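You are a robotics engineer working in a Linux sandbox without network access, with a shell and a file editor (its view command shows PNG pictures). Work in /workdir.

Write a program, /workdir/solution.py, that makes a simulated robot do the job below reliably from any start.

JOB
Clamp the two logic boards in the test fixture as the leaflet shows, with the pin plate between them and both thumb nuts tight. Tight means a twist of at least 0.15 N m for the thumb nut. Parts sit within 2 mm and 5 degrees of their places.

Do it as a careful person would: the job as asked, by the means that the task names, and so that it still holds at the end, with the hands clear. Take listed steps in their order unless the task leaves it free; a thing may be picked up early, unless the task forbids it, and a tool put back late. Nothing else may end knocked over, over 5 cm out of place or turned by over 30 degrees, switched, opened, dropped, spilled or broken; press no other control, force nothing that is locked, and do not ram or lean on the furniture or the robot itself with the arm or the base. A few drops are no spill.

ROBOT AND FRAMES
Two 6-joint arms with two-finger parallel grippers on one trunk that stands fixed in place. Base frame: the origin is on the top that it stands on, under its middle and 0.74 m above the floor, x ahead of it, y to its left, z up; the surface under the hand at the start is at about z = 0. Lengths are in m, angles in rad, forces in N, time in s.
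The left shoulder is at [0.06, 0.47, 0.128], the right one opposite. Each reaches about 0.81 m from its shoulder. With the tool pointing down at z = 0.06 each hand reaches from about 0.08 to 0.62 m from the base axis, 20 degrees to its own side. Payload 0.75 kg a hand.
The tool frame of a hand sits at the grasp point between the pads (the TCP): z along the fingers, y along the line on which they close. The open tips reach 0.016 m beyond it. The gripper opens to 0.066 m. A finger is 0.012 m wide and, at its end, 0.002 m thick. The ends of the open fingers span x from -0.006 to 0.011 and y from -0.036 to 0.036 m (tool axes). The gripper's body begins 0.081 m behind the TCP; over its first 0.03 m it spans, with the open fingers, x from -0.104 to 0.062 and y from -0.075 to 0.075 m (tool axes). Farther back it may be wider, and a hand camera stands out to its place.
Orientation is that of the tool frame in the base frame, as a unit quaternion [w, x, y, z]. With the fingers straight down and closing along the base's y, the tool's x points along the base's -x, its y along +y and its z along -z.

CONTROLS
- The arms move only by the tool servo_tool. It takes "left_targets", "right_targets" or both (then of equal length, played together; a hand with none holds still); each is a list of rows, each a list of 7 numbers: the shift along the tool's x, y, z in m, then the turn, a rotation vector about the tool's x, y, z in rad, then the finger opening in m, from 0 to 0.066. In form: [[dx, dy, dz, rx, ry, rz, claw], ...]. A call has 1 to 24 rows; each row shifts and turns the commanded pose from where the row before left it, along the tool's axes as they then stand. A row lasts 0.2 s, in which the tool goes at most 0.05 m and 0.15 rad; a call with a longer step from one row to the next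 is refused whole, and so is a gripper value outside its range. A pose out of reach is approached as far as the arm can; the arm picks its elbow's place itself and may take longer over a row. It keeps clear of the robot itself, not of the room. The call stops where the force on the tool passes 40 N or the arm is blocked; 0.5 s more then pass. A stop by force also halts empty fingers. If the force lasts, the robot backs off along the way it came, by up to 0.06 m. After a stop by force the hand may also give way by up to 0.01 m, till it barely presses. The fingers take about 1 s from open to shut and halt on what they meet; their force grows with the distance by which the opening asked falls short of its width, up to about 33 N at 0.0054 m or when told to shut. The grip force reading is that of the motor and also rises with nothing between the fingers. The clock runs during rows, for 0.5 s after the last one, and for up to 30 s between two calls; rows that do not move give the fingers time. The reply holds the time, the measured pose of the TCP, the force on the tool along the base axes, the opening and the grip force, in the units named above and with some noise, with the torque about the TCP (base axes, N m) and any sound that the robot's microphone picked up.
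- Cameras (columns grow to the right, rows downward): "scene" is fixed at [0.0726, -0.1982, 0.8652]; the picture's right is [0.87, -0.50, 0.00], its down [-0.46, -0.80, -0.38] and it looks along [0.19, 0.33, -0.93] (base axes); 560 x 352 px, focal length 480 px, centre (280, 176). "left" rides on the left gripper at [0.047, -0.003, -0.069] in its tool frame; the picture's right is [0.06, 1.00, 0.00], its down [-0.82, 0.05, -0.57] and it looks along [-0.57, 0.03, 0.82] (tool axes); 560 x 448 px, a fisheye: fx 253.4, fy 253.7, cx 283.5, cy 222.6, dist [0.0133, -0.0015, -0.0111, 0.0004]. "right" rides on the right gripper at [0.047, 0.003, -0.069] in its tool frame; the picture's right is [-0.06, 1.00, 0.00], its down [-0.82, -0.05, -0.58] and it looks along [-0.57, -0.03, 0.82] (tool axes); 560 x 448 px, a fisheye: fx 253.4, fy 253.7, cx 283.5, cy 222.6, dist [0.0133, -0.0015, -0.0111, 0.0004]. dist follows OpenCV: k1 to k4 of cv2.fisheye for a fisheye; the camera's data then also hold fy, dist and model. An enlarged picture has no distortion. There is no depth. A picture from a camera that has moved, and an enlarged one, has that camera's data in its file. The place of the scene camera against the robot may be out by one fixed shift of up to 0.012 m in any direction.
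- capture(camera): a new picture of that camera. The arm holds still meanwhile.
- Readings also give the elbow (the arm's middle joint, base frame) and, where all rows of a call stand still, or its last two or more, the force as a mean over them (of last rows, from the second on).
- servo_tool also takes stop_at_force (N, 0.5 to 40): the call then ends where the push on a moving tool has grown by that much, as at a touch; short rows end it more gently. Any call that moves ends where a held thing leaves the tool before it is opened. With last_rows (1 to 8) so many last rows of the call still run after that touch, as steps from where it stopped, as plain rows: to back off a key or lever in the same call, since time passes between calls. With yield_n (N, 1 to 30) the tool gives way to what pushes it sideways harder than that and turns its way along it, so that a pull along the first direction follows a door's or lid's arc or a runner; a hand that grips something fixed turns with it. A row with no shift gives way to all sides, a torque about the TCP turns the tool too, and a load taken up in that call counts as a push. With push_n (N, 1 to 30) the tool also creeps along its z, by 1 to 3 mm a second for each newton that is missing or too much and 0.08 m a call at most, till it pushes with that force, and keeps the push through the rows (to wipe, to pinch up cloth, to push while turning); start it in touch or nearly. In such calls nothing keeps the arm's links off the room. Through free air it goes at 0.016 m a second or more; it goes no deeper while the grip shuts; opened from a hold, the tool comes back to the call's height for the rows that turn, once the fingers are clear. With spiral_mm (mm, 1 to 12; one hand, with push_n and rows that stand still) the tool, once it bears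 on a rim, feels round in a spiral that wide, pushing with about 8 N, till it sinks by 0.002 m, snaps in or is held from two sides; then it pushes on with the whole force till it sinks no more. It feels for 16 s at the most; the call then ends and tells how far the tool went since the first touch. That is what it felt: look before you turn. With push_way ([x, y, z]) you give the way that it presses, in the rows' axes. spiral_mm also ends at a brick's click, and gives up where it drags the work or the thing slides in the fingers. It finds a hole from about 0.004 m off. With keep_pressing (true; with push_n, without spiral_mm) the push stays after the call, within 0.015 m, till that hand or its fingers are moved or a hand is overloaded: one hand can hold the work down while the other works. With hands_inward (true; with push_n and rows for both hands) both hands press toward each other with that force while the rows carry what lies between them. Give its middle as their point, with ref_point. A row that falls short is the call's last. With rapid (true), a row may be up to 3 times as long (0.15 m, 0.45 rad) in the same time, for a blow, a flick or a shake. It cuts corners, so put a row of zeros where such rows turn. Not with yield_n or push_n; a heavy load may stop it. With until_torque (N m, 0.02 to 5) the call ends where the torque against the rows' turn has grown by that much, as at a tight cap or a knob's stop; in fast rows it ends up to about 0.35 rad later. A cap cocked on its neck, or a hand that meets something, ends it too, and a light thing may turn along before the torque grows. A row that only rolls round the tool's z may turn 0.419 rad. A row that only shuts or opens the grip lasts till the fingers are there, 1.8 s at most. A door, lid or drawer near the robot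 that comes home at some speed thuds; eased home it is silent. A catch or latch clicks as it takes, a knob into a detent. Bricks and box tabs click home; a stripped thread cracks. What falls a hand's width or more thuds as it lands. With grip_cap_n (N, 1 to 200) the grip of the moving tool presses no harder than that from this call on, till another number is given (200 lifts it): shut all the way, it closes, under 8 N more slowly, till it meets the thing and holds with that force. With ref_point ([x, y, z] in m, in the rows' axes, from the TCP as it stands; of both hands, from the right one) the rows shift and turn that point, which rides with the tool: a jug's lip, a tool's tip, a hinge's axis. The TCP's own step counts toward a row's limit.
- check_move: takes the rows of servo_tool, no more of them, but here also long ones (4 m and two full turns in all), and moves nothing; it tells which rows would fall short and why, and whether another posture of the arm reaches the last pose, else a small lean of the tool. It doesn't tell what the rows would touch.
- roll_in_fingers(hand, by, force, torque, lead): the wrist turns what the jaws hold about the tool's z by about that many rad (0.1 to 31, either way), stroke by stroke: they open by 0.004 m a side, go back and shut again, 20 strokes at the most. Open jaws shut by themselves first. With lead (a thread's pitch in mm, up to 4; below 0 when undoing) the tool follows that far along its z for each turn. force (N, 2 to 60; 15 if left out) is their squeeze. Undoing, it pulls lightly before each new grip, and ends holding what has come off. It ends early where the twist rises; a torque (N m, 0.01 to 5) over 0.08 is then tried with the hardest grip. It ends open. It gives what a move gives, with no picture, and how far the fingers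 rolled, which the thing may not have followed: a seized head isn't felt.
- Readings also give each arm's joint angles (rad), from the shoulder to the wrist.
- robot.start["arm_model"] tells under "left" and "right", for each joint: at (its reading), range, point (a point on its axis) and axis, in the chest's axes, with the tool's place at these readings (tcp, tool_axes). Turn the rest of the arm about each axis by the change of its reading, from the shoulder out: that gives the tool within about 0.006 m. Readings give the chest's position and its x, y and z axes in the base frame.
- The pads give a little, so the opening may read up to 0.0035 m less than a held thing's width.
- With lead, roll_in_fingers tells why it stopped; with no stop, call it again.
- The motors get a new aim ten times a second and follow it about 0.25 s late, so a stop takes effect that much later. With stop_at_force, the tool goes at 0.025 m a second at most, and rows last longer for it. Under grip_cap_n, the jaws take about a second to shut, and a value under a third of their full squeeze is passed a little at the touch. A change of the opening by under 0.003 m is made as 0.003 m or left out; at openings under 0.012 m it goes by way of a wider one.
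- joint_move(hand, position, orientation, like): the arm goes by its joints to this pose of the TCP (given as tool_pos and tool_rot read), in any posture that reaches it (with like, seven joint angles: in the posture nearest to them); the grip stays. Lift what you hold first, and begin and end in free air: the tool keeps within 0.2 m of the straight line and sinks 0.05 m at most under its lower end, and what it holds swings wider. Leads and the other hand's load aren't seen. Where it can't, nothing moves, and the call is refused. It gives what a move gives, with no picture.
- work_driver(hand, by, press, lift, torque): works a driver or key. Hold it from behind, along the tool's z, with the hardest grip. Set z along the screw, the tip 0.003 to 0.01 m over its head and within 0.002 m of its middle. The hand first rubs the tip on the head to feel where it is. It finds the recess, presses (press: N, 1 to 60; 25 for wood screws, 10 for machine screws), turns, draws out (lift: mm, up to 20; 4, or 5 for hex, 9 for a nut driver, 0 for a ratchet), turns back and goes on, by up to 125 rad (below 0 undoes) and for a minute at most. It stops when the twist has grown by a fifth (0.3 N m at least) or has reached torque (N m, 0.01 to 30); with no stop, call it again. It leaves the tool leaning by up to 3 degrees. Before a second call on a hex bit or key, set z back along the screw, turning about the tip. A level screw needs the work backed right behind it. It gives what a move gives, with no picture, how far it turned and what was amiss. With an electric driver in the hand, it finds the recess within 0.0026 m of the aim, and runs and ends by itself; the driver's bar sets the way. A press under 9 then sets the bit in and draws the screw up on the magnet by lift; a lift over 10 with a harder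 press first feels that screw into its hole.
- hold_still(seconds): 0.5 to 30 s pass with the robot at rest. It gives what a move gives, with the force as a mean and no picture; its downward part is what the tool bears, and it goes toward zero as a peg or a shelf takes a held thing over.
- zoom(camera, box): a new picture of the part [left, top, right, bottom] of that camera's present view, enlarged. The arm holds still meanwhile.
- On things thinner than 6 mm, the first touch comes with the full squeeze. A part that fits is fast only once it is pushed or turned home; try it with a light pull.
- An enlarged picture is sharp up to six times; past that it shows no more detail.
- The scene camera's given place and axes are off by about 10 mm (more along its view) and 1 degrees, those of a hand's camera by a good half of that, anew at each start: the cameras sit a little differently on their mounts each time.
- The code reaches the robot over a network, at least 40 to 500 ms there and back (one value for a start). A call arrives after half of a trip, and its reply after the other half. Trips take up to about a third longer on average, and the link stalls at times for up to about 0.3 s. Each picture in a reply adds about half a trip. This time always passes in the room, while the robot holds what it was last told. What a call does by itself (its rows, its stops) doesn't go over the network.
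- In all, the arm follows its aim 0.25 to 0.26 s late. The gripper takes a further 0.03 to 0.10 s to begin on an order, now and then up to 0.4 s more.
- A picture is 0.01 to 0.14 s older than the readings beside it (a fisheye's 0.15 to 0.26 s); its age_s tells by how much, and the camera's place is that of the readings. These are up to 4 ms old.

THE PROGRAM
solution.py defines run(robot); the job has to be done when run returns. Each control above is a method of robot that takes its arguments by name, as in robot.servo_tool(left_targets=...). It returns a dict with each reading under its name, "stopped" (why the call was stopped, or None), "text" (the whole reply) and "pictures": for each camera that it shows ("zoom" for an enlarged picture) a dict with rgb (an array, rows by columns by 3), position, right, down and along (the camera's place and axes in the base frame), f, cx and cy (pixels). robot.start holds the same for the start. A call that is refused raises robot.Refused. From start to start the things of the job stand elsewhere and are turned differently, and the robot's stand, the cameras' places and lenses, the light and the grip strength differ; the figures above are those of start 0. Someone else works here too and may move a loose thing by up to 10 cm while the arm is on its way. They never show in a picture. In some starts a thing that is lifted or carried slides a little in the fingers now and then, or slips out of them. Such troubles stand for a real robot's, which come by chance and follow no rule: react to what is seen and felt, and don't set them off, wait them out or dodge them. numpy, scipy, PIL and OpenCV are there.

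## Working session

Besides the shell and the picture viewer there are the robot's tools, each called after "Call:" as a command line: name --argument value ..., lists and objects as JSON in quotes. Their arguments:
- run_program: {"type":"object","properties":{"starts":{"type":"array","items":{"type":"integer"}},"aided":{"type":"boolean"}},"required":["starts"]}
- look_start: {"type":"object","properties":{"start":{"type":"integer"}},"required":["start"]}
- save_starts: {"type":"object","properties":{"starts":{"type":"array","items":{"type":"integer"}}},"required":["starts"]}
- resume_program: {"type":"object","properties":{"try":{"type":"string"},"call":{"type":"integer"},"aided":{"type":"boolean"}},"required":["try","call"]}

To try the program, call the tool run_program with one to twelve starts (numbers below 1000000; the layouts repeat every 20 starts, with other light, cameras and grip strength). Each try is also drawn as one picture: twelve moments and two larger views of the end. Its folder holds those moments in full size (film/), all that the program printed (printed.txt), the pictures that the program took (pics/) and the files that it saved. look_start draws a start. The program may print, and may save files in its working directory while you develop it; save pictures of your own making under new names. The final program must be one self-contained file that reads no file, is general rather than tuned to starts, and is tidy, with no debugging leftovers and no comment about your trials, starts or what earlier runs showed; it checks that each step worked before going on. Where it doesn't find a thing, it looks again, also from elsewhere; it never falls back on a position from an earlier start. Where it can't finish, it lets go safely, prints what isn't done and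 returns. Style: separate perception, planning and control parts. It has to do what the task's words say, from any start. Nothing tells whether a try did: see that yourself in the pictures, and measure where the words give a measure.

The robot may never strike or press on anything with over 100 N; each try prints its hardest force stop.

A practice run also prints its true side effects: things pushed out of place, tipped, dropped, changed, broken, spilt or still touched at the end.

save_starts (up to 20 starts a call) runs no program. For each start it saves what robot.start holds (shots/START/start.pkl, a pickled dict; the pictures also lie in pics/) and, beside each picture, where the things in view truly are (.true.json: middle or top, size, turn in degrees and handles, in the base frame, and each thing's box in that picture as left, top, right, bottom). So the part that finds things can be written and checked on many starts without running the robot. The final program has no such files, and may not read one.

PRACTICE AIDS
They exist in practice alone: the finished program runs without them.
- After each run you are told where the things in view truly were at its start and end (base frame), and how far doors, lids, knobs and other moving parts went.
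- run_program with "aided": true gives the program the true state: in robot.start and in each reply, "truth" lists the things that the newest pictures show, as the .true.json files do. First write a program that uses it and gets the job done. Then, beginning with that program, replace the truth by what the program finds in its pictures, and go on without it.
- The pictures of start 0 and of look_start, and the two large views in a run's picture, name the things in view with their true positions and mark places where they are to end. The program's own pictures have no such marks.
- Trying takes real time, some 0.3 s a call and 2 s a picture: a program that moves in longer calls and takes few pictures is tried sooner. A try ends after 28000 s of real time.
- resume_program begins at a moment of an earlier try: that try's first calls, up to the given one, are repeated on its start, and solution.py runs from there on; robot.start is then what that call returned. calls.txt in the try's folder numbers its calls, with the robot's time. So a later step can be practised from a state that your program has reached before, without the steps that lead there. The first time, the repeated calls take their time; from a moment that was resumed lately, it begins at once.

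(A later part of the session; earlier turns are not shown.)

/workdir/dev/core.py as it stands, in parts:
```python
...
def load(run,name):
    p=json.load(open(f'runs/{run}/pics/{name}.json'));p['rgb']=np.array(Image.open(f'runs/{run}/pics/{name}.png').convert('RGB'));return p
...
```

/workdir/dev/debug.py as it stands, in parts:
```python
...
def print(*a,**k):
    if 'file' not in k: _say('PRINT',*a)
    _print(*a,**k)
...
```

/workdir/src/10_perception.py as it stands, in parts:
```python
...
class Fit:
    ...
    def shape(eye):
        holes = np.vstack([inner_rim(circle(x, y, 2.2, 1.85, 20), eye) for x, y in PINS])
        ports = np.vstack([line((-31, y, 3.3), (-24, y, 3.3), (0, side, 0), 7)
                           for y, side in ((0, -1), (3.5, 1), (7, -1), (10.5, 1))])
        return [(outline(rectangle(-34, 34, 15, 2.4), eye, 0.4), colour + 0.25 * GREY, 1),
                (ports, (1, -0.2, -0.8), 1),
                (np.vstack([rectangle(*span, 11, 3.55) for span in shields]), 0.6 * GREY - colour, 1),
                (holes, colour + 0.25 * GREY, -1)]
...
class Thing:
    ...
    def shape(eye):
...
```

Call:
run_program --starts '[13001,14002,15003,16004,17006,18009,19011,20013,21015,22016,23018,24019]' --aided false

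```text
start 13001: the program ran to its end; ended at 642 s after 544 calls; force stops 0; side effects: none; picture: runs/043_start13001/film.png
truly, at the start (base frame, m): green logic board middle [0.185, 0.125, 0.016], turned -104.0 degrees; pin plate middle [0.172, -0.17, 0.017], turned -69.0 degrees; blue logic board middle [0.272, -0.175, 0.016], turned -12.0 degrees; pressure bar middle [0.27, 0.145, 0.018], turned -81.0 degrees; thumb nut middle [0.287, 0.01, 0.014], turned 124.0 degrees; thumb nut middle [0.3, -0.06, 0.014], turned 90.0 degrees; test fixture leaflet middle [0.477, -0.108, 0.133], turned -93.0 degrees; test fixture middle [0.205, -0.025, 0.035], turned -90.0 degrees; grey job board middle [0.23, -0.025, 0.007], turned -90.0 degrees; pencil middle [0.553, -0.419, 0.089], turned -29.0 degrees; pen middle [0.556, -0.45, 0.075], turned 29.0 degrees; marker pen middle [0.583, -0.418, 0.072], turned 17.0 degrees; pen middle [0.605, -0.421, 0.075], turned -152.0 degrees; pen pot middle [0.581, -0.435, 0.049], turned -90.0 degrees; pen middle [0.579, -0.463, 0.075], turned 91.0 degrees; pencil middle [0.608, -0.45, 0.089], turned 150.0 degrees
truly, at the end (base frame, m): green logic board middle [0.205, -0.026, 0.036], turned -90.0 degrees; pin plate middle [0.205, -0.026, 0.041], turned -91.0 degrees; blue logic board middle [0.205, -0.026, 0.045], turned -91.0 degrees; pressure bar middle [0.204, -0.026, 0.051], turned -90.0 degrees; thumb nut middle [0.205, 0.026, 0.063], turned -30.0 degrees; thumb nut middle [0.204, -0.078, 0.063], turned 126.0 degrees; pencil middle [0.553, -0.419, 0.089], turned -29.0 degrees; pen middle [0.556, -0.45, 0.075], turned 29.0 degrees; test fixture leaflet middle [0.477, -0.108, 0.133], turned -93.0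 degrees; marker pen middle [0.583, -0.418, 0.072], turned 17.0 degrees; pen middle [0.579, -0.463, 0.075], turned 91.0 degrees; tissue box middle [0.55, 0.505, 0.085], turned -82.0 degrees; pen middle [0.605, -0.421, 0.075], turned -152.0 degrees; pencil middle [0.608, -0.45, 0.089], turned 150.0 degrees; pen pot middle [0.581, -0.435, 0.049], turned -90.0 degrees; duct tape middle [0.55, -0.56, 0.024], turned -90.0 degrees
Done: the boards are clamped and both thumb nuts are tight.

start 14002: the program ran to its end; ended at 637 s after 532 calls; force stops 0; side effects: none; picture: runs/043_start14002/film.png
truly, at the start (base frame, m): green logic board middle [0.135, 0.125, 0.016], turned -104.0 degrees; pin plate middle [0.122, -0.17, 0.017], turned -69.0 degrees; blue logic board middle [0.222, -0.175, 0.016], turned -12.0 degrees; pressure bar middle [0.22, 0.145, 0.018], turned -81.0 degrees; thumb nut middle [0.256, -0.006, 0.014], turned 159.0 degrees; thumb nut middle [0.25, -0.06, 0.014], turned 90.0 degrees; test fixture leaflet middle [0.44, -0.031, 0.133], turned -92.0 degrees; pencil middle [0.503, -0.419, 0.089], turned -29.0 degrees; grey job board middle [0.18, -0.025, 0.007], turned -90.0 degrees; test fixture middle [0.155, -0.025, 0.035], turned -90.0 degrees; pen middle [0.506, -0.45, 0.075], turned 29.0 degrees; pen middle [0.555, -0.421, 0.075], turned -152.0 degrees; pen pot middle [0.531, -0.435, 0.049], turned -90.0 degrees; pencil middle [0.558, -0.45, 0.089], turned 150.0 degrees; pen middle [0.529, -0.463, 0.075], turned 91.0 degrees; duct tape middle [0.5, -0.56, 0.024], turned -90.0 degrees
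truly, at the end (base frame, m): green logic board middle [0.155, -0.025, 0.036], turned -90.0 degrees; pin plate middle [0.155, -0.025, 0.041], turned -90.0 degrees; blue logic board middle [0.155, -0.025, 0.045], turned -90.0 degrees; pressure bar middle [0.154, -0.025, 0.051], turned -91.0 degrees; thumb nut middle [0.155, 0.027, 0.063], turned -116.0 degrees; thumb nut middle [0.154, -0.077, 0.063], turned 144.0 degrees; pencil middle [0.503, -0.419, 0.089], turned -29.0 degrees; pen middle [0.506, -0.45, 0.075], turned 29.0 degrees; marker pen middle [0.533, -0.418, 0.072], turned 17.0 degrees; pen middle [0.555, -0.421, 0.075], turned -152.0 degrees; tissue box middle [0.5, 0.505, 0.085], turned -82.0 degrees; pen pot middle [0.531, -0.435, 0.049], turned -90.0 degrees; test fixture leaflet middle [0.44, -0.031, 0.133], turned -92.0 degrees; duct tape middle [0.5, -0.56, 0.024], turned -90.0 degrees; grey job board middle [0.18, -0.025, 0.007], turned -90.0 degrees; test fixture middle [0.155, -0.025, 0.035], turned -90.0 degrees
Done: the boards are clamped and both thumb nuts are tight.

start 15003: the program ran to its end; ended at 796 s after 582 calls; force stops 0; side effects: none; picture: runs/043_start15003/film.png
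truly, at the start (base frame, m): green logic board middle [0.185, 0.125, 0.016], turned -104.0 degrees; pin plate middle [0.172, -0.17, 0.017], turned -69.0 degrees; blue logic board middle [0.272, -0.175, 0.016], turned -12.0 degrees; pressure bar middle [0.27, 0.145, 0.018], turned -81.0 degrees; thumb nut middle [0.31, -0.006, 0.014], turned 53.0 degrees; thumb nut middle [0.3, -0.06, 0.014], turned 90.0 degrees; test fixture leaflet middle [0.494, 0.008, 0.133], turned -84.0 degrees; test fixture middle [0.205, -0.025, 0.035], turned -90.0 degrees; grey job board middle [0.23, -0.025, 0.007], turned -90.0 degrees; pencil middle [0.553, -0.419, 0.089], turned -29.0 degrees; pen middle [0.556, -0.45, 0.075], turned 29.0 degrees; marker pen middle [0.583, -0.418, 0.072], turned 17.0 degrees; pen middle [0.605, -0.421, 0.075], turned -152.0 degrees; pen pot middle [0.581, -0.435, 0.049], turned -90.0 degrees; pen middle [0.579, -0.463, 0.075], turned 91.0 degrees; pencil middle [0.608, -0.45, 0.089], turned 150.0 degrees
truly, at the end (base frame, m): green logic board middle [0.205, -0.025, 0.036], turned -90.0 degrees; pin plate middle [0.204, -0.025, 0.041], turned -90.0 degrees; blue logic board middle [0.204, -0.025, 0.045], turned -90.0 degrees; pressure bar middle [0.205, -0.025, 0.051], turned -90.0 degrees; thumb nut middle [0.205, 0.027, 0.063], turned -98.0 degrees; thumb nut middle [0.204, -0.077, 0.063], turned 119.0 degrees; pencil middle [0.553, -0.419, 0.089], turned -29.0 degrees; pen middle [0.556, -0.45, 0.075], turned 29.0 degrees; marker pen middle [0.583, -0.418, 0.072], turned 17.0 degrees; pen middle [0.579, -0.463, 0.075], turned 91.0 degrees; pen middle [0.605, -0.421, 0.075], turned -152.0 degrees; tissue box middle [0.55, 0.505, 0.085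], turned -82.0 degrees; pencil middle [0.608, -0.45, 0.089], turned 150.0 degrees; pen pot middle [0.581, -0.435, 0.049], turned -90.0 degrees; duct tape middle [0.55, -0.56, 0.024], turned -90.0 degrees; test fixture leaflet middle [0.494, 0.008, 0.133], turned -84.0 degrees
Done: the boards are clamped and both thumb nuts are tight.

start 16004: the program ran to its end; ended at 679 s after 576 calls; force stops 0; side effects: none; picture: runs/043_start16004/film.png
truly, at the start (base frame, m): green logic board middle [0.235, 0.175, 0.016], turned -104.0 degrees; pin plate middle [0.222, -0.12, 0.017], turned -69.0 degrees; blue logic board middle [0.322, -0.125, 0.016], turned -12.0 degrees; pressure bar middle [0.32, 0.195, 0.018], turned -81.0 degrees; thumb nut middle [0.35, 0.06, 0.014], turned 90.0 degrees; thumb nut middle [0.331, -0.037, 0.014], turned -103.0 degrees; test fixture middle [0.255, 0.025, 0.035], turned -90.0 degrees; grey job board middle [0.28, 0.025, 0.007], turned -90.0 degrees; test fixture leaflet middle [0.541, 0.081, 0.133], turned -83.0 degrees
truly, at the end (base frame, m): pin plate middle [0.255, 0.025, 0.041], turned -90.0 degrees; blue logic board middle [0.254, 0.025, 0.045], turned -90.0 degrees; pressure bar middle [0.254, 0.025, 0.051], turned -90.0 degrees; thumb nut middle [0.255, 0.077, 0.063], turned -39.0 degrees; thumb nut middle [0.254, -0.027, 0.063], turned -31.0 degrees; pencil middle [0.603, -0.369, 0.089], turned -29.0 degrees; pen middle [0.606, -0.4, 0.075], turned 29.0 degrees; marker pen middle [0.633, -0.368, 0.072], turned 17.0 degrees; pen middle [0.63, -0.412, 0.075], turned 91.0 degrees; pen middle [0.655, -0.371, 0.075], turned -152.0 degrees; test fixture leaflet middle [0.541, 0.081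, 0.133], turned -83.0 degrees; pencil middle [0.658, -0.4, 0.089], turned 150.0 degrees; pen pot middle [0.631, -0.384, 0.049], turned -90.0 degrees; duct tape middle [0.6, -0.51, 0.024], turned -90.0 degrees; test fixture middle [0.255, 0.025, 0.035], turned -90.0 degrees; tissue box middle [0.6, 0.555, 0.085], turned -82.0 degrees
Done: the boards are clamped and both thumb nuts are tight.

start 17006: the program ran to its end; ended at 967 s after 604 calls; force stops 0; side effects: none; picture: runs/043_start17006/film.png
truly, at the start (base frame, m): green logic board middle [0.185, 0.125, 0.016], turned -104.0 degrees; pin plate middle [0.172, -0.17, 0.017], turned -69.0 degrees; blue logic board middle [0.272, -0.175, 0.016], turned -12.0 degrees; pressure bar middle [0.27, 0.145, 0.018], turned -81.0 degrees; thumb nut middle [0.313, 0.024, 0.014], turned -45.0 degrees; thumb nut middle [0.3, -0.06, 0.014], turned 90.0 degrees; test fixture leaflet middle [0.495, 0.056, 0.133], turned -85.0 degrees; test fixture middle [0.205, -0.025, 0.035], turned -90.0 degrees; grey job board middle [0.23, -0.025, 0.007], turned -90.0 degrees; pencil middle [0.553, -0.419, 0.089], turned -29.0 degrees; marker pen middle [0.583, -0.418, 0.072], turned 17.0 degrees; pen middle [0.556, -0.45, 0.075], turned 29.0 degrees; pen pot middle [0.581, -0.434, 0.049], turned -90.0 degrees; pen middle [0.58, -0.462, 0.075], turned 91.0 degrees; pencil middle [0.608, -0.45, 0.089], turned 150.0 degrees
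truly, at the end (base frame, m): green logic board middle [0.204, -0.024, 0.036], turned -90.0 degrees; pin plate middle [0.204, -0.024, 0.041], turned -90.0 degrees; blue logic board middle [0.205, -0.024, 0.045], turned -90.0 degrees; pressure bar middle [0.205, -0.025, 0.051], turned -89.0 degrees; thumb nut middle [0.204, 0.028, 0.063], turned 94.0 degrees; thumb nut middle [0.204, -0.076, 0.063], turned -161.0 degrees; pencil middle [0.553, -0.419, 0.089], turned -29.0 degrees; pen middle [0.556, -0.45, 0.075], turned 29.0 degrees; marker pen middle [0.583, -0.418, 0.072], turned 17.0 degrees; pen middle [0.58, -0.462, 0.075], turned 91.0 degrees; pen middle [0.605, -0.421, 0.075], turned -152.0 degrees; pencil middle [0.608, -0.45, 0.089], turned 150.0 degrees; tissue box middle [0.55, 0.505, 0.085], turned -82.0 degrees; pen pot middle [0.581, -0.434, 0.049], turned -90.0 degrees; test fixture leaflet middle [0.495, 0.056, 0.133], turned -85.0 degrees; duct tape middle [0.55, -0.56, 0.024], turned -90.0 degrees
blue logic board: the right arm stopped in row 15 (right hand): the held thing left the tool; the commanded pose is now the measured one
thumb nut: the right arm stopped in row 7 (right hand): the held thing left the tool; the commanded pose is now the measured one
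Done: the boards are clamped and both thumb nuts are tight.

start 18009: the program ran to its end; ended at 633 s after 549 calls; force stops 0; side effects: none; picture: runs/043_start18009/film.png
truly, at the start (base frame, m): green logic board middle [0.235, 0.125, 0.016], turned -104.0 degrees; pin plate middle [0.222, -0.17, 0.017], turned -69.0 degrees; blue logic board middle [0.322, -0.175, 0.016], turned -12.0 degrees; pressure bar middle [0.32, 0.145, 0.018], turned -81.0 degrees; thumb nut middle [0.35, 0.01, 0.014], turned 90.0 degrees; thumb nut middle [0.35, -0.06, 0.014], turned 90.0 degrees; test fixture middle [0.255, -0.025, 0.035], turned -90.0 degrees; grey job board middle [0.28, -0.025, 0.007], turned -90.0 degrees; test fixture leaflet middle [0.535, -0.087, 0.133], turned -88.0 degrees; pencil middle [0.603, -0.419, 0.089], turned -29.0 degrees; pen middle [0.606, -0.45, 0.075], turned 29.0 degrees; marker pen middle [0.633, -0.418, 0.072], turned 17.0 degrees
truly, at the end (base frame, m): green logic board middle [0.255, -0.025, 0.036], turned -90.0 degrees; pin plate middle [0.254, -0.025, 0.041], turned -91.0 degrees; blue logic board middle [0.254, -0.025, 0.045], turned -90.0 degrees; pressure bar middle [0.254, -0.025, 0.051], turned -91.0 degrees; thumb nut middle [0.254, 0.027, 0.063], turned -46.0 degrees; thumb nut middle [0.254, -0.077, 0.063], turned -152.0 degrees; pencil middle [0.603, -0.419, 0.089], turned -29.0 degrees; pen middle [0.606, -0.45, 0.075], turned 29.0 degrees; test fixture leaflet middle [0.535, -0.087, 0.133], turned -88.0 degrees; marker pen middle [0.633, -0.418, 0.072], turned 17.0 degrees; pen middle [0.63, -0.462, 0.075], turned 91.0 degrees; tissue box middle [0.6, 0.505, 0.085], turned -82.0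 degrees; pen middle [0.655, -0.421, 0.075], turned -152.0 degrees; pen pot middle [0.631, -0.434, 0.049], turned -90.0 degrees; pencil middle [0.658, -0.45, 0.089], turned 150.0 degrees; test fixture middle [0.254, -0.025, 0.035], turned -90.0 degrees
Done: the boards are clamped and both thumb nuts are tight.

start 19011: the program ran to its end; ended at 845 s after 566 calls; force stops 0; side effects: none; picture: runs/043_start19011/film.png
truly, at the start (base frame, m): green logic board middle [0.185, 0.175, 0.016], turned -104.0 degrees; pin plate middle [0.172, -0.12, 0.017], turned -69.0 degrees; blue logic board middle [0.272, -0.125, 0.016], turned -12.0 degrees; pressure bar middle [0.27, 0.195, 0.018], turned -81.0 degrees; thumb nut middle [0.29, 0.078, 0.014], turned -30.0 degrees; thumb nut middle [0.277, 0.0, 0.014], turned 91.0 degrees; test fixture middle [0.205, 0.025, 0.035], turned -90.0 degrees; test fixture leaflet middle [0.49, -0.047, 0.133], turned -87.0 degrees; grey job board middle [0.23, 0.025, 0.007], turned -90.0 degrees
truly, at the end (base frame, m): green logic board middle [0.205, 0.025, 0.036], turned -91.0 degrees; pin plate middle [0.205, 0.024, 0.041], turned -91.0 degrees; blue logic board middle [0.205, 0.024, 0.045], turned -90.0 degrees; pressure bar middle [0.205, 0.024, 0.051], turned -91.0 degrees; thumb nut middle [0.206, 0.076, 0.063], turned 177.0 degrees; thumb nut middle [0.204, -0.028, 0.063], turned -163.0 degrees; pencil middle [0.553, -0.369, 0.089], turned -29.0 degrees; pen middle [0.556, -0.4, 0.075], turned 29.0 degrees; marker pen middle [0.583, -0.368, 0.072], turned 17.0 degrees; pen middle [0.58, -0.412, 0.075], turned 91.0 degrees; pen middle [0.605, -0.371, 0.075], turned -152.0 degrees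; pencil middle [0.608, -0.4, 0.089], turned 150.0 degrees; pen pot middle [0.581, -0.384, 0.049], turned -90.0 degrees; duct tape middle [0.55, -0.51, 0.024], turned -90.0 degrees; test fixture leaflet middle [0.49, -0.047, 0.133], turned -87.0 degrees; tissue box middle [0.55, 0.555, 0.085], turned -82.0 degrees
Done: the boards are clamped and both thumb nuts are tight.

start 20013: the program ran to its end; ended at 913 s after 648 calls; force stops 0; side effects: none; picture: runs/043_start20013/film.png
truly, at the start (base frame, m): green logic board middle [0.185, 0.175, 0.016], turned -104.0 degrees; pin plate middle [0.172, -0.12, 0.017], turned -69.0 degrees; blue logic board middle [0.272, -0.125, 0.016], turned -12.0 degrees; pressure bar middle [0.27, 0.195, 0.018], turned -81.0 degrees; thumb nut middle [0.3, 0.06, 0.014], turned 90.0 degrees; thumb nut middle [0.316, 0.001, 0.014], turned -115.0 degrees; test fixture leaflet middle [0.486, 0.057, 0.133], turned -94.0 degrees; test fixture middle [0.205, 0.025, 0.035], turned -90.0 degrees; grey job board middle [0.23, 0.025, 0.007], turned -90.0 degrees; tissue box middle [0.55, 0.555, 0.085], turned -82.0 degrees; pencil middle [0.553, -0.369, 0.089], turned -29.0 degrees; marker pen middle [0.583, -0.368, 0.072], turned 17.0 degrees; pen pot middle [0.581, -0.385, 0.049], turned -90.0 degrees; pen middle [0.579, -0.413, 0.075], turned 91.0 degrees
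truly, at the end (base frame, m): pin plate middle [0.204, 0.025, 0.041], turned -90.0 degrees; blue logic board middle [0.204, 0.025, 0.045], turned -90.0 degrees; pressure bar middle [0.205, 0.026, 0.051], turned -90.0 degrees; thumb nut middle [0.205, 0.077, 0.063], turned -95.0 degrees; thumb nut middle [0.204, -0.027, 0.063], turned -84.0 degrees; pencil middle [0.553, -0.369, 0.089], turned -29.0 degrees; pen middle [0.556, -0.4, 0.075], turned 29.0 degrees; marker pen middle [0.583, -0.368, 0.072], turned 17.0 degrees; pen middle [0.579, -0.413, 0.075], turned 91.0 degrees; pen middle [0.605, -0.371, 0.075], turned -152.0 degrees; pencil middle [0.608, -0.4, 0.089], turned 150.0 degrees; pen pot middle [0.581, -0.385, 0.049], turned -90.0 degrees; test fixture leaflet middle [0.486, 0.057, 0.133], turned -94.0 degrees; duct tape middle [0.55, -0.51, 0.024], turned -90.0 degrees; tissue box middle [0.55, 0.555, 0.085], turned -82.0 degrees; test fixture middle [0.205, 0.025, 0.035], turned -90.0 degrees
blue logic board: the right arm stopped in row 15 (right hand): the held thing left the tool; the commanded pose is now the measured one
blue logic board: there was no room for the fingers
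Done: the boards are clamped and both thumb nuts are tight.

start 21015: the program ran to its end; ended at 696 s after 560 calls; force stops 0; side effects: none; picture: runs/043_start21015/film.png
truly, at the start (base frame, m): green logic board middle [0.185, 0.225, 0.016], turned -104.0 degrees; pin plate middle [0.172, -0.07, 0.017], turned -69.0 degrees; blue logic board middle [0.272, -0.075, 0.016], turned -12.0 degrees; pressure bar middle [0.27, 0.245, 0.018], turned -81.0 degrees; thumb nut middle [0.3, 0.11, 0.014], turned 90.0 degrees; thumb nut middle [0.286, 0.017, 0.014], turned -123.0 degrees; pen middle [0.556, -0.35, 0.075], turned 29.0 degrees; duct tape middle [0.55, -0.46, 0.024], turned -90.0 degrees; pencil middle [0.553, -0.319, 0.089], turned -29.0 degrees; pen middle [0.579, -0.363, 0.075], turned 91.0 degrees; pencil middle [0.608, -0.35, 0.089], turned 150.0 degrees; marker pen middle [0.583, -0.318, 0.072], turned 17.0 degrees; pen pot middle [0.581, -0.335, 0.049], turned -90.0 degrees; pen middle [0.605, -0.321, 0.075], turned -152.0 degrees; bench supply middle [0.405, -0.795, 0.075], turned -90.0 degrees; black banana plug middle [0.244, -0.755, 0.006], turned -90.0 degrees
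truly, at the end (base frame, m): green logic board middle [0.205, 0.076, 0.036], turned -90.0 degrees; pin plate middle [0.205, 0.076, 0.041], turned -90.0 degrees; blue logic board middle [0.205, 0.076, 0.045], turned -90.0 degrees; pressure bar middle [0.205, 0.076, 0.051], turned -90.0 degrees; thumb nut middle [0.205, 0.128, 0.063], turned -60.0 degrees; thumb nut middle [0.205, 0.024, 0.063], turned -73.0 degrees; pencil middle [0.553, -0.319, 0.089], turned -29.0 degrees; pen middle [0.556, -0.35, 0.075], turned 29.0 degrees; pen middle [0.579, -0.363, 0.075], turned 91.0 degrees; marker pen middle [0.583, -0.318, 0.072], turned 17.0 degrees; pencil middle [0.608, -0.35, 0.089], turned 150.0 degrees; pen middle [0.605, -0.321, 0.075], turned -152.0 degrees; pen pot middle [0.581, -0.335, 0.049], turned -90.0 degrees; duct tape middle [0.55, -0.46, 0.024], turned -90.0 degrees; test fixture leaflet middle [0.492, 0.048, 0.133], turned -96.0 degrees; test fixture middle [0.205, 0.076, 0.035], turned -90.0 degrees
Done: the boards are clamped and both thumb nuts are tight.

start 22016: the program ran to its end; ended at 721 s after 565 calls; force stops 0; side effects: none; picture: runs/043_start22016/film.png
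truly, at the start (base frame, m): green logic board middle [0.185, 0.125, 0.016], turned -104.0 degrees; pin plate middle [0.172, -0.17, 0.017], turned -69.0 degrees; blue logic board middle [0.272, -0.175, 0.016], turned -12.0 degrees; pressure bar middle [0.27, 0.145, 0.018], turned -81.0 degrees; thumb nut middle [0.3, 0.01, 0.014], turned 90.0 degrees; thumb nut middle [0.3, -0.06, 0.014], turned 90.0 degrees; test fixture leaflet middle [0.494, 0.07, 0.133], turned -87.0 degrees; test fixture middle [0.205, -0.025, 0.035], turned -90.0 degrees; grey job board middle [0.23, -0.025, 0.007], turned -90.0 degrees; pen middle [0.556, -0.45, 0.075], turned 29.0 degrees; pen pot middle [0.581, -0.435, 0.049], turned -90.0 degrees
truly, at the end (base frame, m): green logic board middle [0.205, -0.024, 0.036], turned -91.0 degrees; pin plate middle [0.204, -0.025, 0.041], turned -91.0 degrees; blue logic board middle [0.205, -0.024, 0.045], turned -91.0 degrees; pressure bar middle [0.204, -0.024, 0.051], turned -91.0 degrees; thumb nut middle [0.205, 0.027, 0.063], turned -67.0 degrees; thumb nut middle [0.204, -0.077, 0.063], turned 120.0 degrees; pencil middle [0.553, -0.419, 0.089], turned -29.0 degrees; marker pen middle [0.583, -0.418, 0.072], turned 17.0 degrees; pen middle [0.605, -0.421, 0.075], turned -152.0 degrees; tissue box middle [0.55, 0.505, 0.085], turned -82.0 degrees; pencil middle [0.608, -0.45, 0.089], turned 150.0 degrees; pen pot middle [0.581, -0.435, 0.049], turned -90.0 degrees; test fixture leaflet middle [0.494, 0.07, 0.133], turned -87.0 degrees; duct tape middle [0.55, -0.56, 0.024], turned -90.0 degrees; test fixture middle [0.205, -0.025, 0.035], turned -91.0 degrees; grey job board middle [0.23, -0.025, 0.007], turned -90.0 degrees
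Done: the boards are clamped and both thumb nuts are tight.

start 23018: the program ran to its end; ended at 774 s after 560 calls; force stops 0; side effects: none; picture: runs/043_start23018/film.png
truly, at the start (base frame, m): green logic board middle [0.135, 0.175, 0.016], turned -104.0 degrees; pin plate middle [0.122, -0.12, 0.017], turned -69.0 degrees; blue logic board middle [0.222, -0.125, 0.016], turned -12.0 degrees; pressure bar middle [0.22, 0.195, 0.018], turned -81.0 degrees; thumb nut middle [0.262, 0.053, 0.014], turned 110.0 degrees; thumb nut middle [0.25, -0.01, 0.014], turned 90.0 degrees; test fixture leaflet middle [0.441, 0.043, 0.133], turned -96.0 degrees; grey job board middle [0.18, 0.025, 0.007], turned -90.0 degrees; test fixture middle [0.155, 0.025, 0.035], turned -90.0 degrees; pencil middle [0.503, -0.369, 0.089], turned -29.0 degrees; marker pen middle [0.533, -0.368, 0.072], turned 17.0 degrees; pen middle [0.506, -0.4, 0.075], turned 29.0 degrees; pen pot middle [0.531, -0.384, 0.049], turned -90.0 degrees; pen middle [0.53, -0.412, 0.075], turned 91.0 degrees; pencil middle [0.558, -0.4, 0.089], turned 150.0 degrees; tissue box middle [0.5, 0.555, 0.085], turned -82.0 degrees
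truly, at the end (base frame, m): green logic board middle [0.154, 0.024, 0.036], turned -90.0 degrees; pin plate middle [0.154, 0.024, 0.041], turned -90.0 degrees; blue logic board middle [0.155, 0.024, 0.045], turned -90.0 degrees; pressure bar middle [0.154, 0.025, 0.051], turned -90.0 degrees; thumb nut middle [0.155, 0.077, 0.063], turned -53.0 degrees; thumb nut middle [0.154, -0.027, 0.063], turned 145.0 degrees; pencil middle [0.503, -0.369, 0.089], turned -29.0 degrees; pen middle [0.506, -0.4, 0.075], turned 29.0 degrees; marker pen middle [0.533, -0.368, 0.072], turned 17.0 degrees; pen middle [0.53, -0.412, 0.075], turned 91.0 degrees; pen middle [0.555, -0.371, 0.075], turned -152.0 degrees; pencil middle [0.558, -0.4, 0.089], turned 150.0 degrees; pen pot middle [0.531, -0.384, 0.049], turned -90.0 degrees; duct tape middle [0.5, -0.51, 0.024], turned -90.0 degrees; tissue box middle [0.5, 0.555, 0.085], turned -82.0 degrees; test fixture leaflet middle [0.441, 0.043, 0.133], turned -96.0 degrees
Done: the boards are clamped and both thumb nuts are tight.

start 24019: the program ran to its end; ended at 792 s after 616 calls; force stops 0; side effects: none; picture: runs/043_start24019/film.png
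truly, at the start (base frame, m): green logic board middle [0.185, 0.125, 0.016], turned -104.0 degrees; pin plate middle [0.172, -0.17, 0.017], turned -69.0 degrees; blue logic board middle [0.272, -0.175, 0.016], turned -12.0 degrees; pressure bar middle [0.27, 0.145, 0.018], turned -81.0 degrees; thumb nut middle [0.292, 0.036, 0.014], turned -130.0 degrees; thumb nut middle [0.286, -0.088, 0.014], turned -161.0 degrees; test fixture leaflet middle [0.488, -0.088, 0.133], turned -89.0 degrees; test fixture middle [0.205, -0.025, 0.035], turned -90.0 degrees; grey job board middle [0.23, -0.025, 0.007], turned -90.0 degrees; pencil middle [0.553, -0.419, 0.089], turned -29.0 degrees; marker pen middle [0.583, -0.418, 0.072], turned 17.0 degrees; pen middle [0.556, -0.45, 0.075], turned 29.0 degrees; pen middle [0.605, -0.421, 0.075], turned -152.0 degrees; pen pot middle [0.581, -0.435, 0.049], turned -90.0 degrees; pen middle [0.579, -0.463, 0.075], turned 91.0 degrees; pencil middle [0.608, -0.45, 0.089], turned 150.0 degrees
truly, at the end (base frame, m): green logic board middle [0.205, -0.025, 0.036], turned -91.0 degrees; pin plate middle [0.205, -0.025, 0.041], turned -91.0 degrees; blue logic board middle [0.205, -0.025, 0.045], turned -91.0 degrees; pressure bar middle [0.205, -0.024, 0.051], turned -91.0 degrees; thumb nut middle [0.205, 0.027, 0.063], turned 71.0 degrees; thumb nut middle [0.204, -0.077, 0.063], turned -88.0 degrees; pencil middle [0.553, -0.419, 0.089], turned -29.0 degrees; pen middle [0.556, -0.45, 0.075], turned 29.0 degrees; marker pen middle [0.583, -0.418, 0.072], turned 17.0 degrees; test fixture leaflet middle [0.488, -0.088, 0.133], turned -89.0 degrees; pen middle [0.579, -0.463, 0.075], turned 91.0 degrees; pen middle [0.605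, -0.421, 0.075], turned -152.0 degrees; tissue box middle [0.55, 0.505, 0.085], turned -82.0 degrees; pencil middle [0.608, -0.45, 0.089], turned 150.0 degrees; pen pot middle [0.581, -0.435, 0.049], turned -90.0 degrees; duct tape middle [0.55, -0.56, 0.024], turned -90.0 degrees
thumb nut: something is in the way
Done: the boards are clamped and both thumb nuts are tight.
```

View /workdir/runs/043_start20013/film.png

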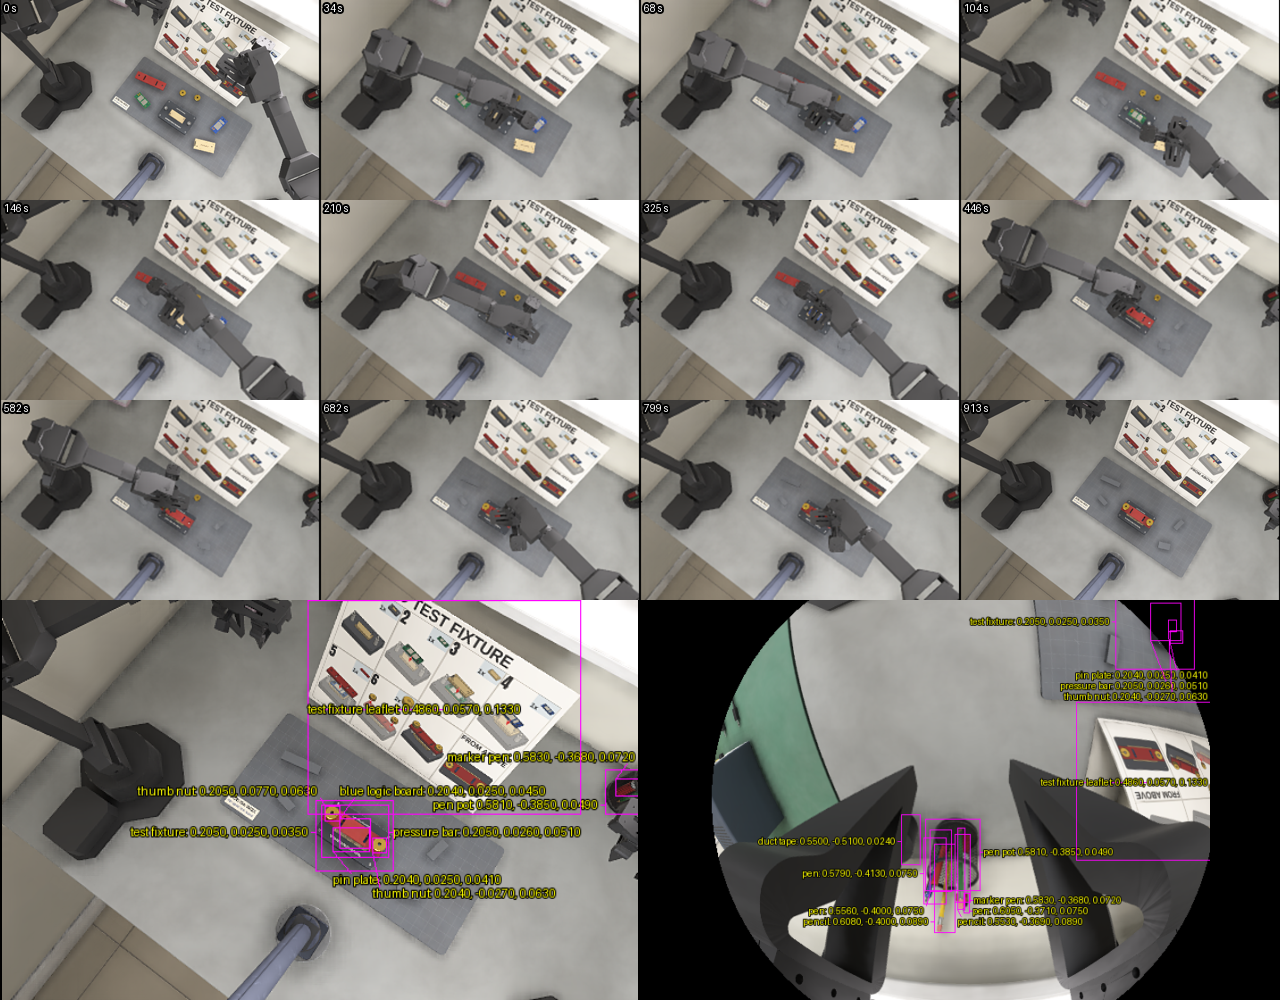

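View /workdir/runs/043_start17006/film.png

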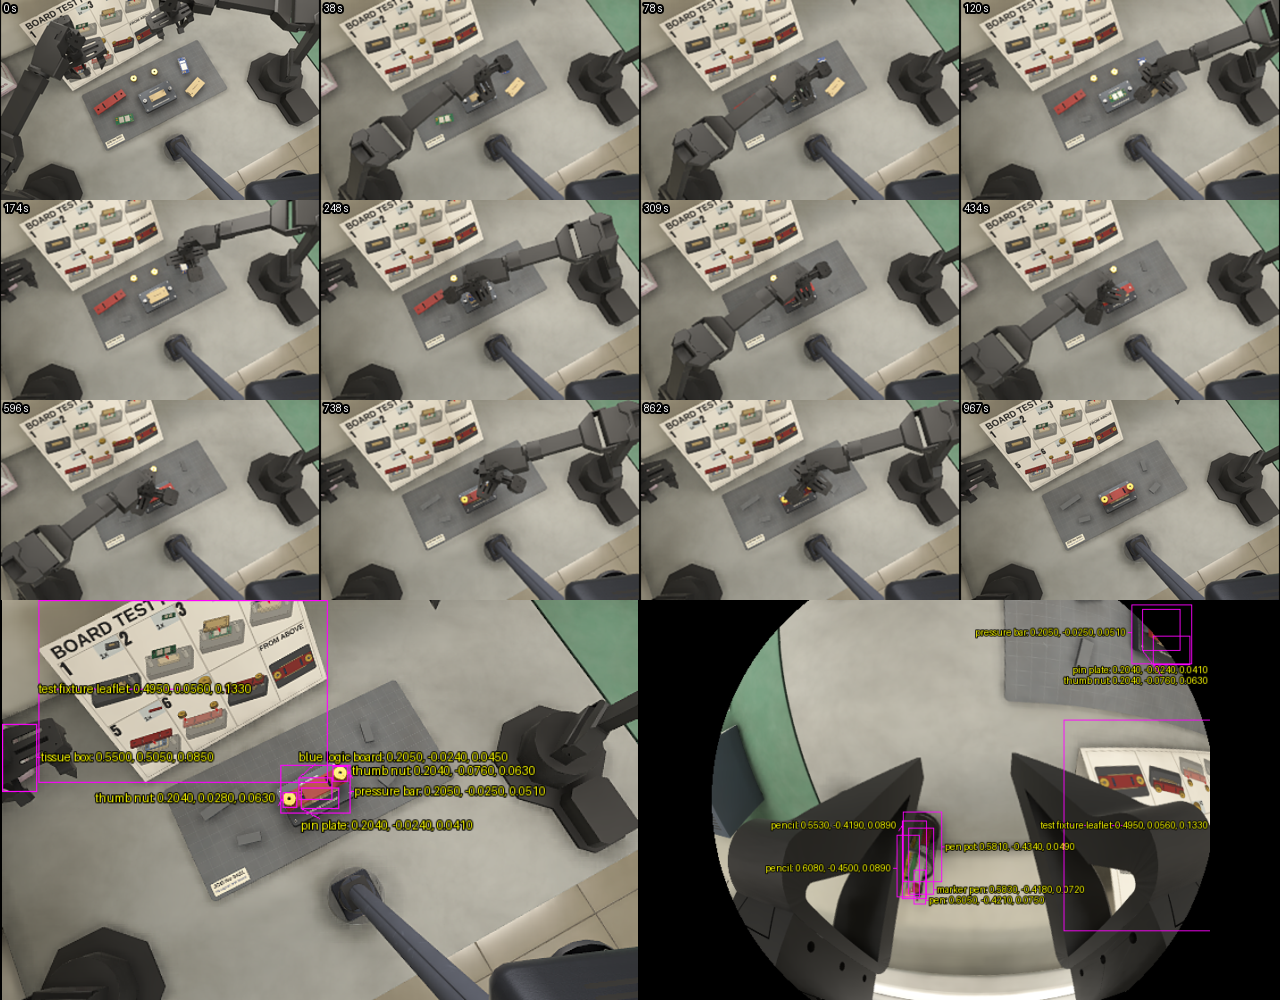

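```bash
cd /workdir && cp solution.py solution_043.py && cp -r src src_043 && cat dev/tight.sh; ls runs/043_start24019; head -20 runs/043_start24019/calls.txt; tail -30 runs/043_start24019/calls.txt; grep -c . runs/043_*/printed.txt
```

```text
#!/bin/bash
# per run: the twist at the end of each tightening grip (steps in brackets)
for d in "$@"; do python3 - $d <<'PY'
import sys,re
out=[];n=0;last=None;pk=0;gs=[]
for l in open(sys.argv[1]+'/trace.txt'):
    m=re.search(r'tighten roll 0.05 .*twist ([-\d.]+)',l)
    if m: n+=1;pk=max(pk,float(m[1]));continue
    if n and 'opening' in l: out.append(f'{pk:.2f}({n})');n=0;pk=0
    if 'draw_back/lift' in l and out and out[-1]!='|': out.append('|')
    m=re.search(r'opening \(0,\) -> 2[3-6]\S+ g ([\d.]+)',l)
    if m: gs.append(float(m[1]))
    if 'PRINT' in l and 'tight' in l and 'Done' not in l: out.append('FAIL')
print(sys.argv[1][5:],'g',sorted(gs)[len(gs)//2] if gs else None,' '.join(out))
PY
done
calls.txt
film
film.png
pics
printed.txt
solution.py
1 1.4 s joint_move
2 2.9 s joint_move
3 6.9 s servo_tool
4 7.0 s capture
5 7.3 s zoom
6 8.0 s zoom
7 8.5 s zoom
8 9.3 s zoom
9 10.0 s zoom
10 10.7 s zoom
11 11.0 s zoom
12 11.7 s zoom
13 12.0 s zoom
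14 12.6 s zoom
15 13.2 s zoom
16 17.8 s servo_tool
17 18.1 s zoom
18 22.8 s servo_tool
19 26.9 s servo_tool
20 27.2 s capture
587 744.3 s servo_tool
588 749.9 s servo_tool
589 752.0 s servo_tool
590 755.7 s servo_tool
591 755.9 s zoom
592 756.6 s zoom
593 756.9 s zoom
594 758.2 s servo_tool
595 760.4 s servo_tool
596 760.5 s zoom
597 762.8 s servo_tool
598 763.9 s servo_tool
599 765.5 s servo_tool
600 766.5 s servo_tool
601 767.5 s servo_tool
602 768.7 s servo_tool
603 769.6 s servo_tool
604 769.8 s zoom
605 771.3 s servo_tool
606 772.4 s servo_tool
607 773.3 s servo_tool
608 774.5 s servo_tool
609 775.4 s servo_tool
610 775.6 s zoom
611 777.0 s servo_tool
612 777.9 s servo_tool
613 779.0 s servo_tool
614 780.7 s servo_tool
615 786.3 s servo_tool
616 791.4 s servo_tool
runs/043_start13001/printed.txt:1
runs/043_start14002/printed.txt:1
runs/043_start15003/printed.txt:1
runs/043_start16004/printed.txt:1
runs/043_start17006/printed.txt:3
runs/043_start18009/printed.txt:1
runs/043_start19011/printed.txt:1
runs/043_start20013/printed.txt:3
runs/043_start21015/printed.txt:1
runs/043_start22016/printed.txt:1
runs/043_start23018/printed.txt:1
runs/043_start24019/printed.txt:2
```

```bash
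cd /workdir && ls; ls shots | head -50; ls shots/1 shots/1/pics; ls pics | head -80; ls dev
```

```text
dev
pics
runs
shots
solution.py
solution_034.py
solution_043.py
src
src_034
src_040
src_043
start0
0
1
10
11
12
13
14
15
16
17
18
19
2
20
21
22
23
24
25
26
27
28
29
3
30
31
32
33
34
35
36
37
38
39
4
40
41
42
43
44
45
46
47
48
49
5
50
51
52
53
shots/1:
pics
start.pkl

shots/1/pics:
000_left.json
000_left.png
000_left.true.json
000_right.json
000_right.png
000_right.true.json
000_scene.json
000_scene.png
000_scene.true.json
a.png
a7_1.png
a7_3.png
a7b.png
b.png
m0.png
m1.png
a7.py
a7b.py
a7c.py
a8.py
acq.pkl
acq_res.pkl
acq_v1.py
acq_v2.py
acqshow.py
acqstat.py
ba0.py
ba1.py
ba2.py
ba3.py
ba4.py
ba5.py
ba6.py
bands.py
base.py
beside.py
build.sh
core.py
debug.py
drift.py
e1.pkl
exp1.py
exp2.py
exp3.py
exp4.py
exp5.py
f0.pkl
fixposes.pkl
fixposes2.pkl
fpstat.py
inject.py
kin.py
kinematics.py
lagplot.py
lib.py
mixed.py
mont.py
nutstat.py
partposes.pkl
place.py
plot.py
recall.py
recheck.py
refit.py
show.py
src_028
src_v1
t1.py
t2.py
t3.py
t4.py
tfstat.py
tight.sh
toolstat.py
tr.sh
```

```bash
cd /workdir && cat > dev/leaf.py <<'EOF'
import json, numpy as np, cv2, sys
tiles=[]
for layout in range(20):
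    best=None
    for s in range(layout,82,20):
        for cam in ('scene','left','right'):
            try:
                t=json.load(open(f'shots/{s}/pics/000_{cam}.true.json'))
            except Exception: continue
            things=t if isinstance(t,list) else t.get('things',t)
            for th in things:
                if 'leaflet' in th.get('name',''):
                    b=th['box']; im=cv2.imread(f'shots/{s}/pics/000_{cam}.png')
                    l,tp,r,bt=[int(v) for v in b]
                    crop=im[max(tp,0):bt,max(l,0):r]
                    if crop.size==0: continue
                    hsv=cv2.cvtColor(crop,cv2.COLOR_BGR2HSV)
                    score=((hsv[...,2]>190)&(hsv[...,1]<50)).sum()*(1 if cam=='scene' else 0.3)
                    if best is None or score>best[0]: best=(score,s,cam,crop)
    tiles.append(best)
    print(layout,best[:3],best[3].shape)
EOF
python3 dev/leaf.py; head -c 600 shots/1/pics/000_scene.true.json
```

```text
0 (np.int64(22522), 0, 'scene') (244, 252, 3)
1 (np.int64(16191), 61, 'scene') (248, 231, 3)
2 (np.float64(18523.2), 2, 'left') (329, 404, 3)
3 (np.int64(15246), 43, 'scene') (195, 244, 3)
4 (np.int64(22195), 4, 'scene') (229, 233, 3)
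5 (np.int64(18786), 45, 'scene') (201, 248, 3)
6 (np.int64(17991), 66, 'scene') (212, 213, 3)
7 (np.float64(16345.199999999999), 47, 'left') (291, 420, 3)
8 (np.float64(17202.0), 8, 'right') (315, 410, 3)
9 (np.int64(24549), 9, 'scene') (263, 247, 3)
10 (np.int64(16912), 70, 'scene') (208, 257, 3)
11 (np.int64(15892), 31, 'scene') (215, 187, 3)
12 (np.int64(15780), 32, 'scene') (179, 265, 3)
13 (np.int64(19428), 73, 'scene') (236, 251, 3)
14 (np.int64(12585), 74, 'scene') (119, 210, 3)
15 (np.float64(16589.7), 75, 'right') (301, 409, 3)
16 (np.int64(11069), 36, 'scene') (129, 225, 3)
17 (np.int64(20812), 57, 'scene') (183, 272, 3)
18 (np.float64(13888.8), 78, 'right') (301, 348, 3)
19 (np.float64(13202.1), 79, 'right') (237, 370, 3)
{"time_s": 0.0, "things": [{"name": "green logic board", "centre": [0.185, 0.125, 0.016], "size": [0.068, 0.03, 0.004], "yaw": -104.0, "tilt": 0, "foot_top_z": [0.014, 0.018], "box": [168, 184, 205, 211]}, {"name": "pin plate", "centre": [0.172, -0.17, 0.017], "size": [0.076, 0.038, 0.006], "yaw": -69.0, "tilt": 0, "foot_top_z": [0.014, 0.02], "box": [312, 224, 355, 249]}, {"name": "blue logic board", "centre": [0.272, -0.175, 0.016], "size": [0.068, 0.03, 0.004], "yaw": -12.0, "tilt": 0, "foot_top_z": [0.014, 0.018], "box": [332, 172, 359, 208]}, {"name": "pressure bar", "centre": [0.27, 0.14
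```

```bash
cd /workdir && cat >> dev/leaf.py <<'EOF'
def tile(b,layout,W=480,H=440):
    c=b[3]; k=min(W/c.shape[1],H/c.shape[0])
    c=cv2.resize(c,None,fx=k,fy=k,interpolation=cv2.INTER_CUBIC)
    if b[2]!='scene': c=c[::-1,::-1]
    o=np.zeros((H,W,3),np.uint8); o[:c.shape[0],:c.shape[1]]=c[:H,:W]
    cv2.putText(o,f'{layout}',(4,H-8),0,0.9,(0,255,255),2)
    return o
T=[tile(b,i) for i,b in enumerate(tiles)]
for n,part in enumerate((T[:10]+[T[0]*0]*2,T[10:]+[T[0]*0]*2)):
    cv2.imwrite(f'pics/leaf{n}.png',np.vstack([np.hstack(part[r*4:r*4+4]) for r in range(3)]))
EOF
python3 dev/leaf.py >/dev/null
```

```text
(no output)
```

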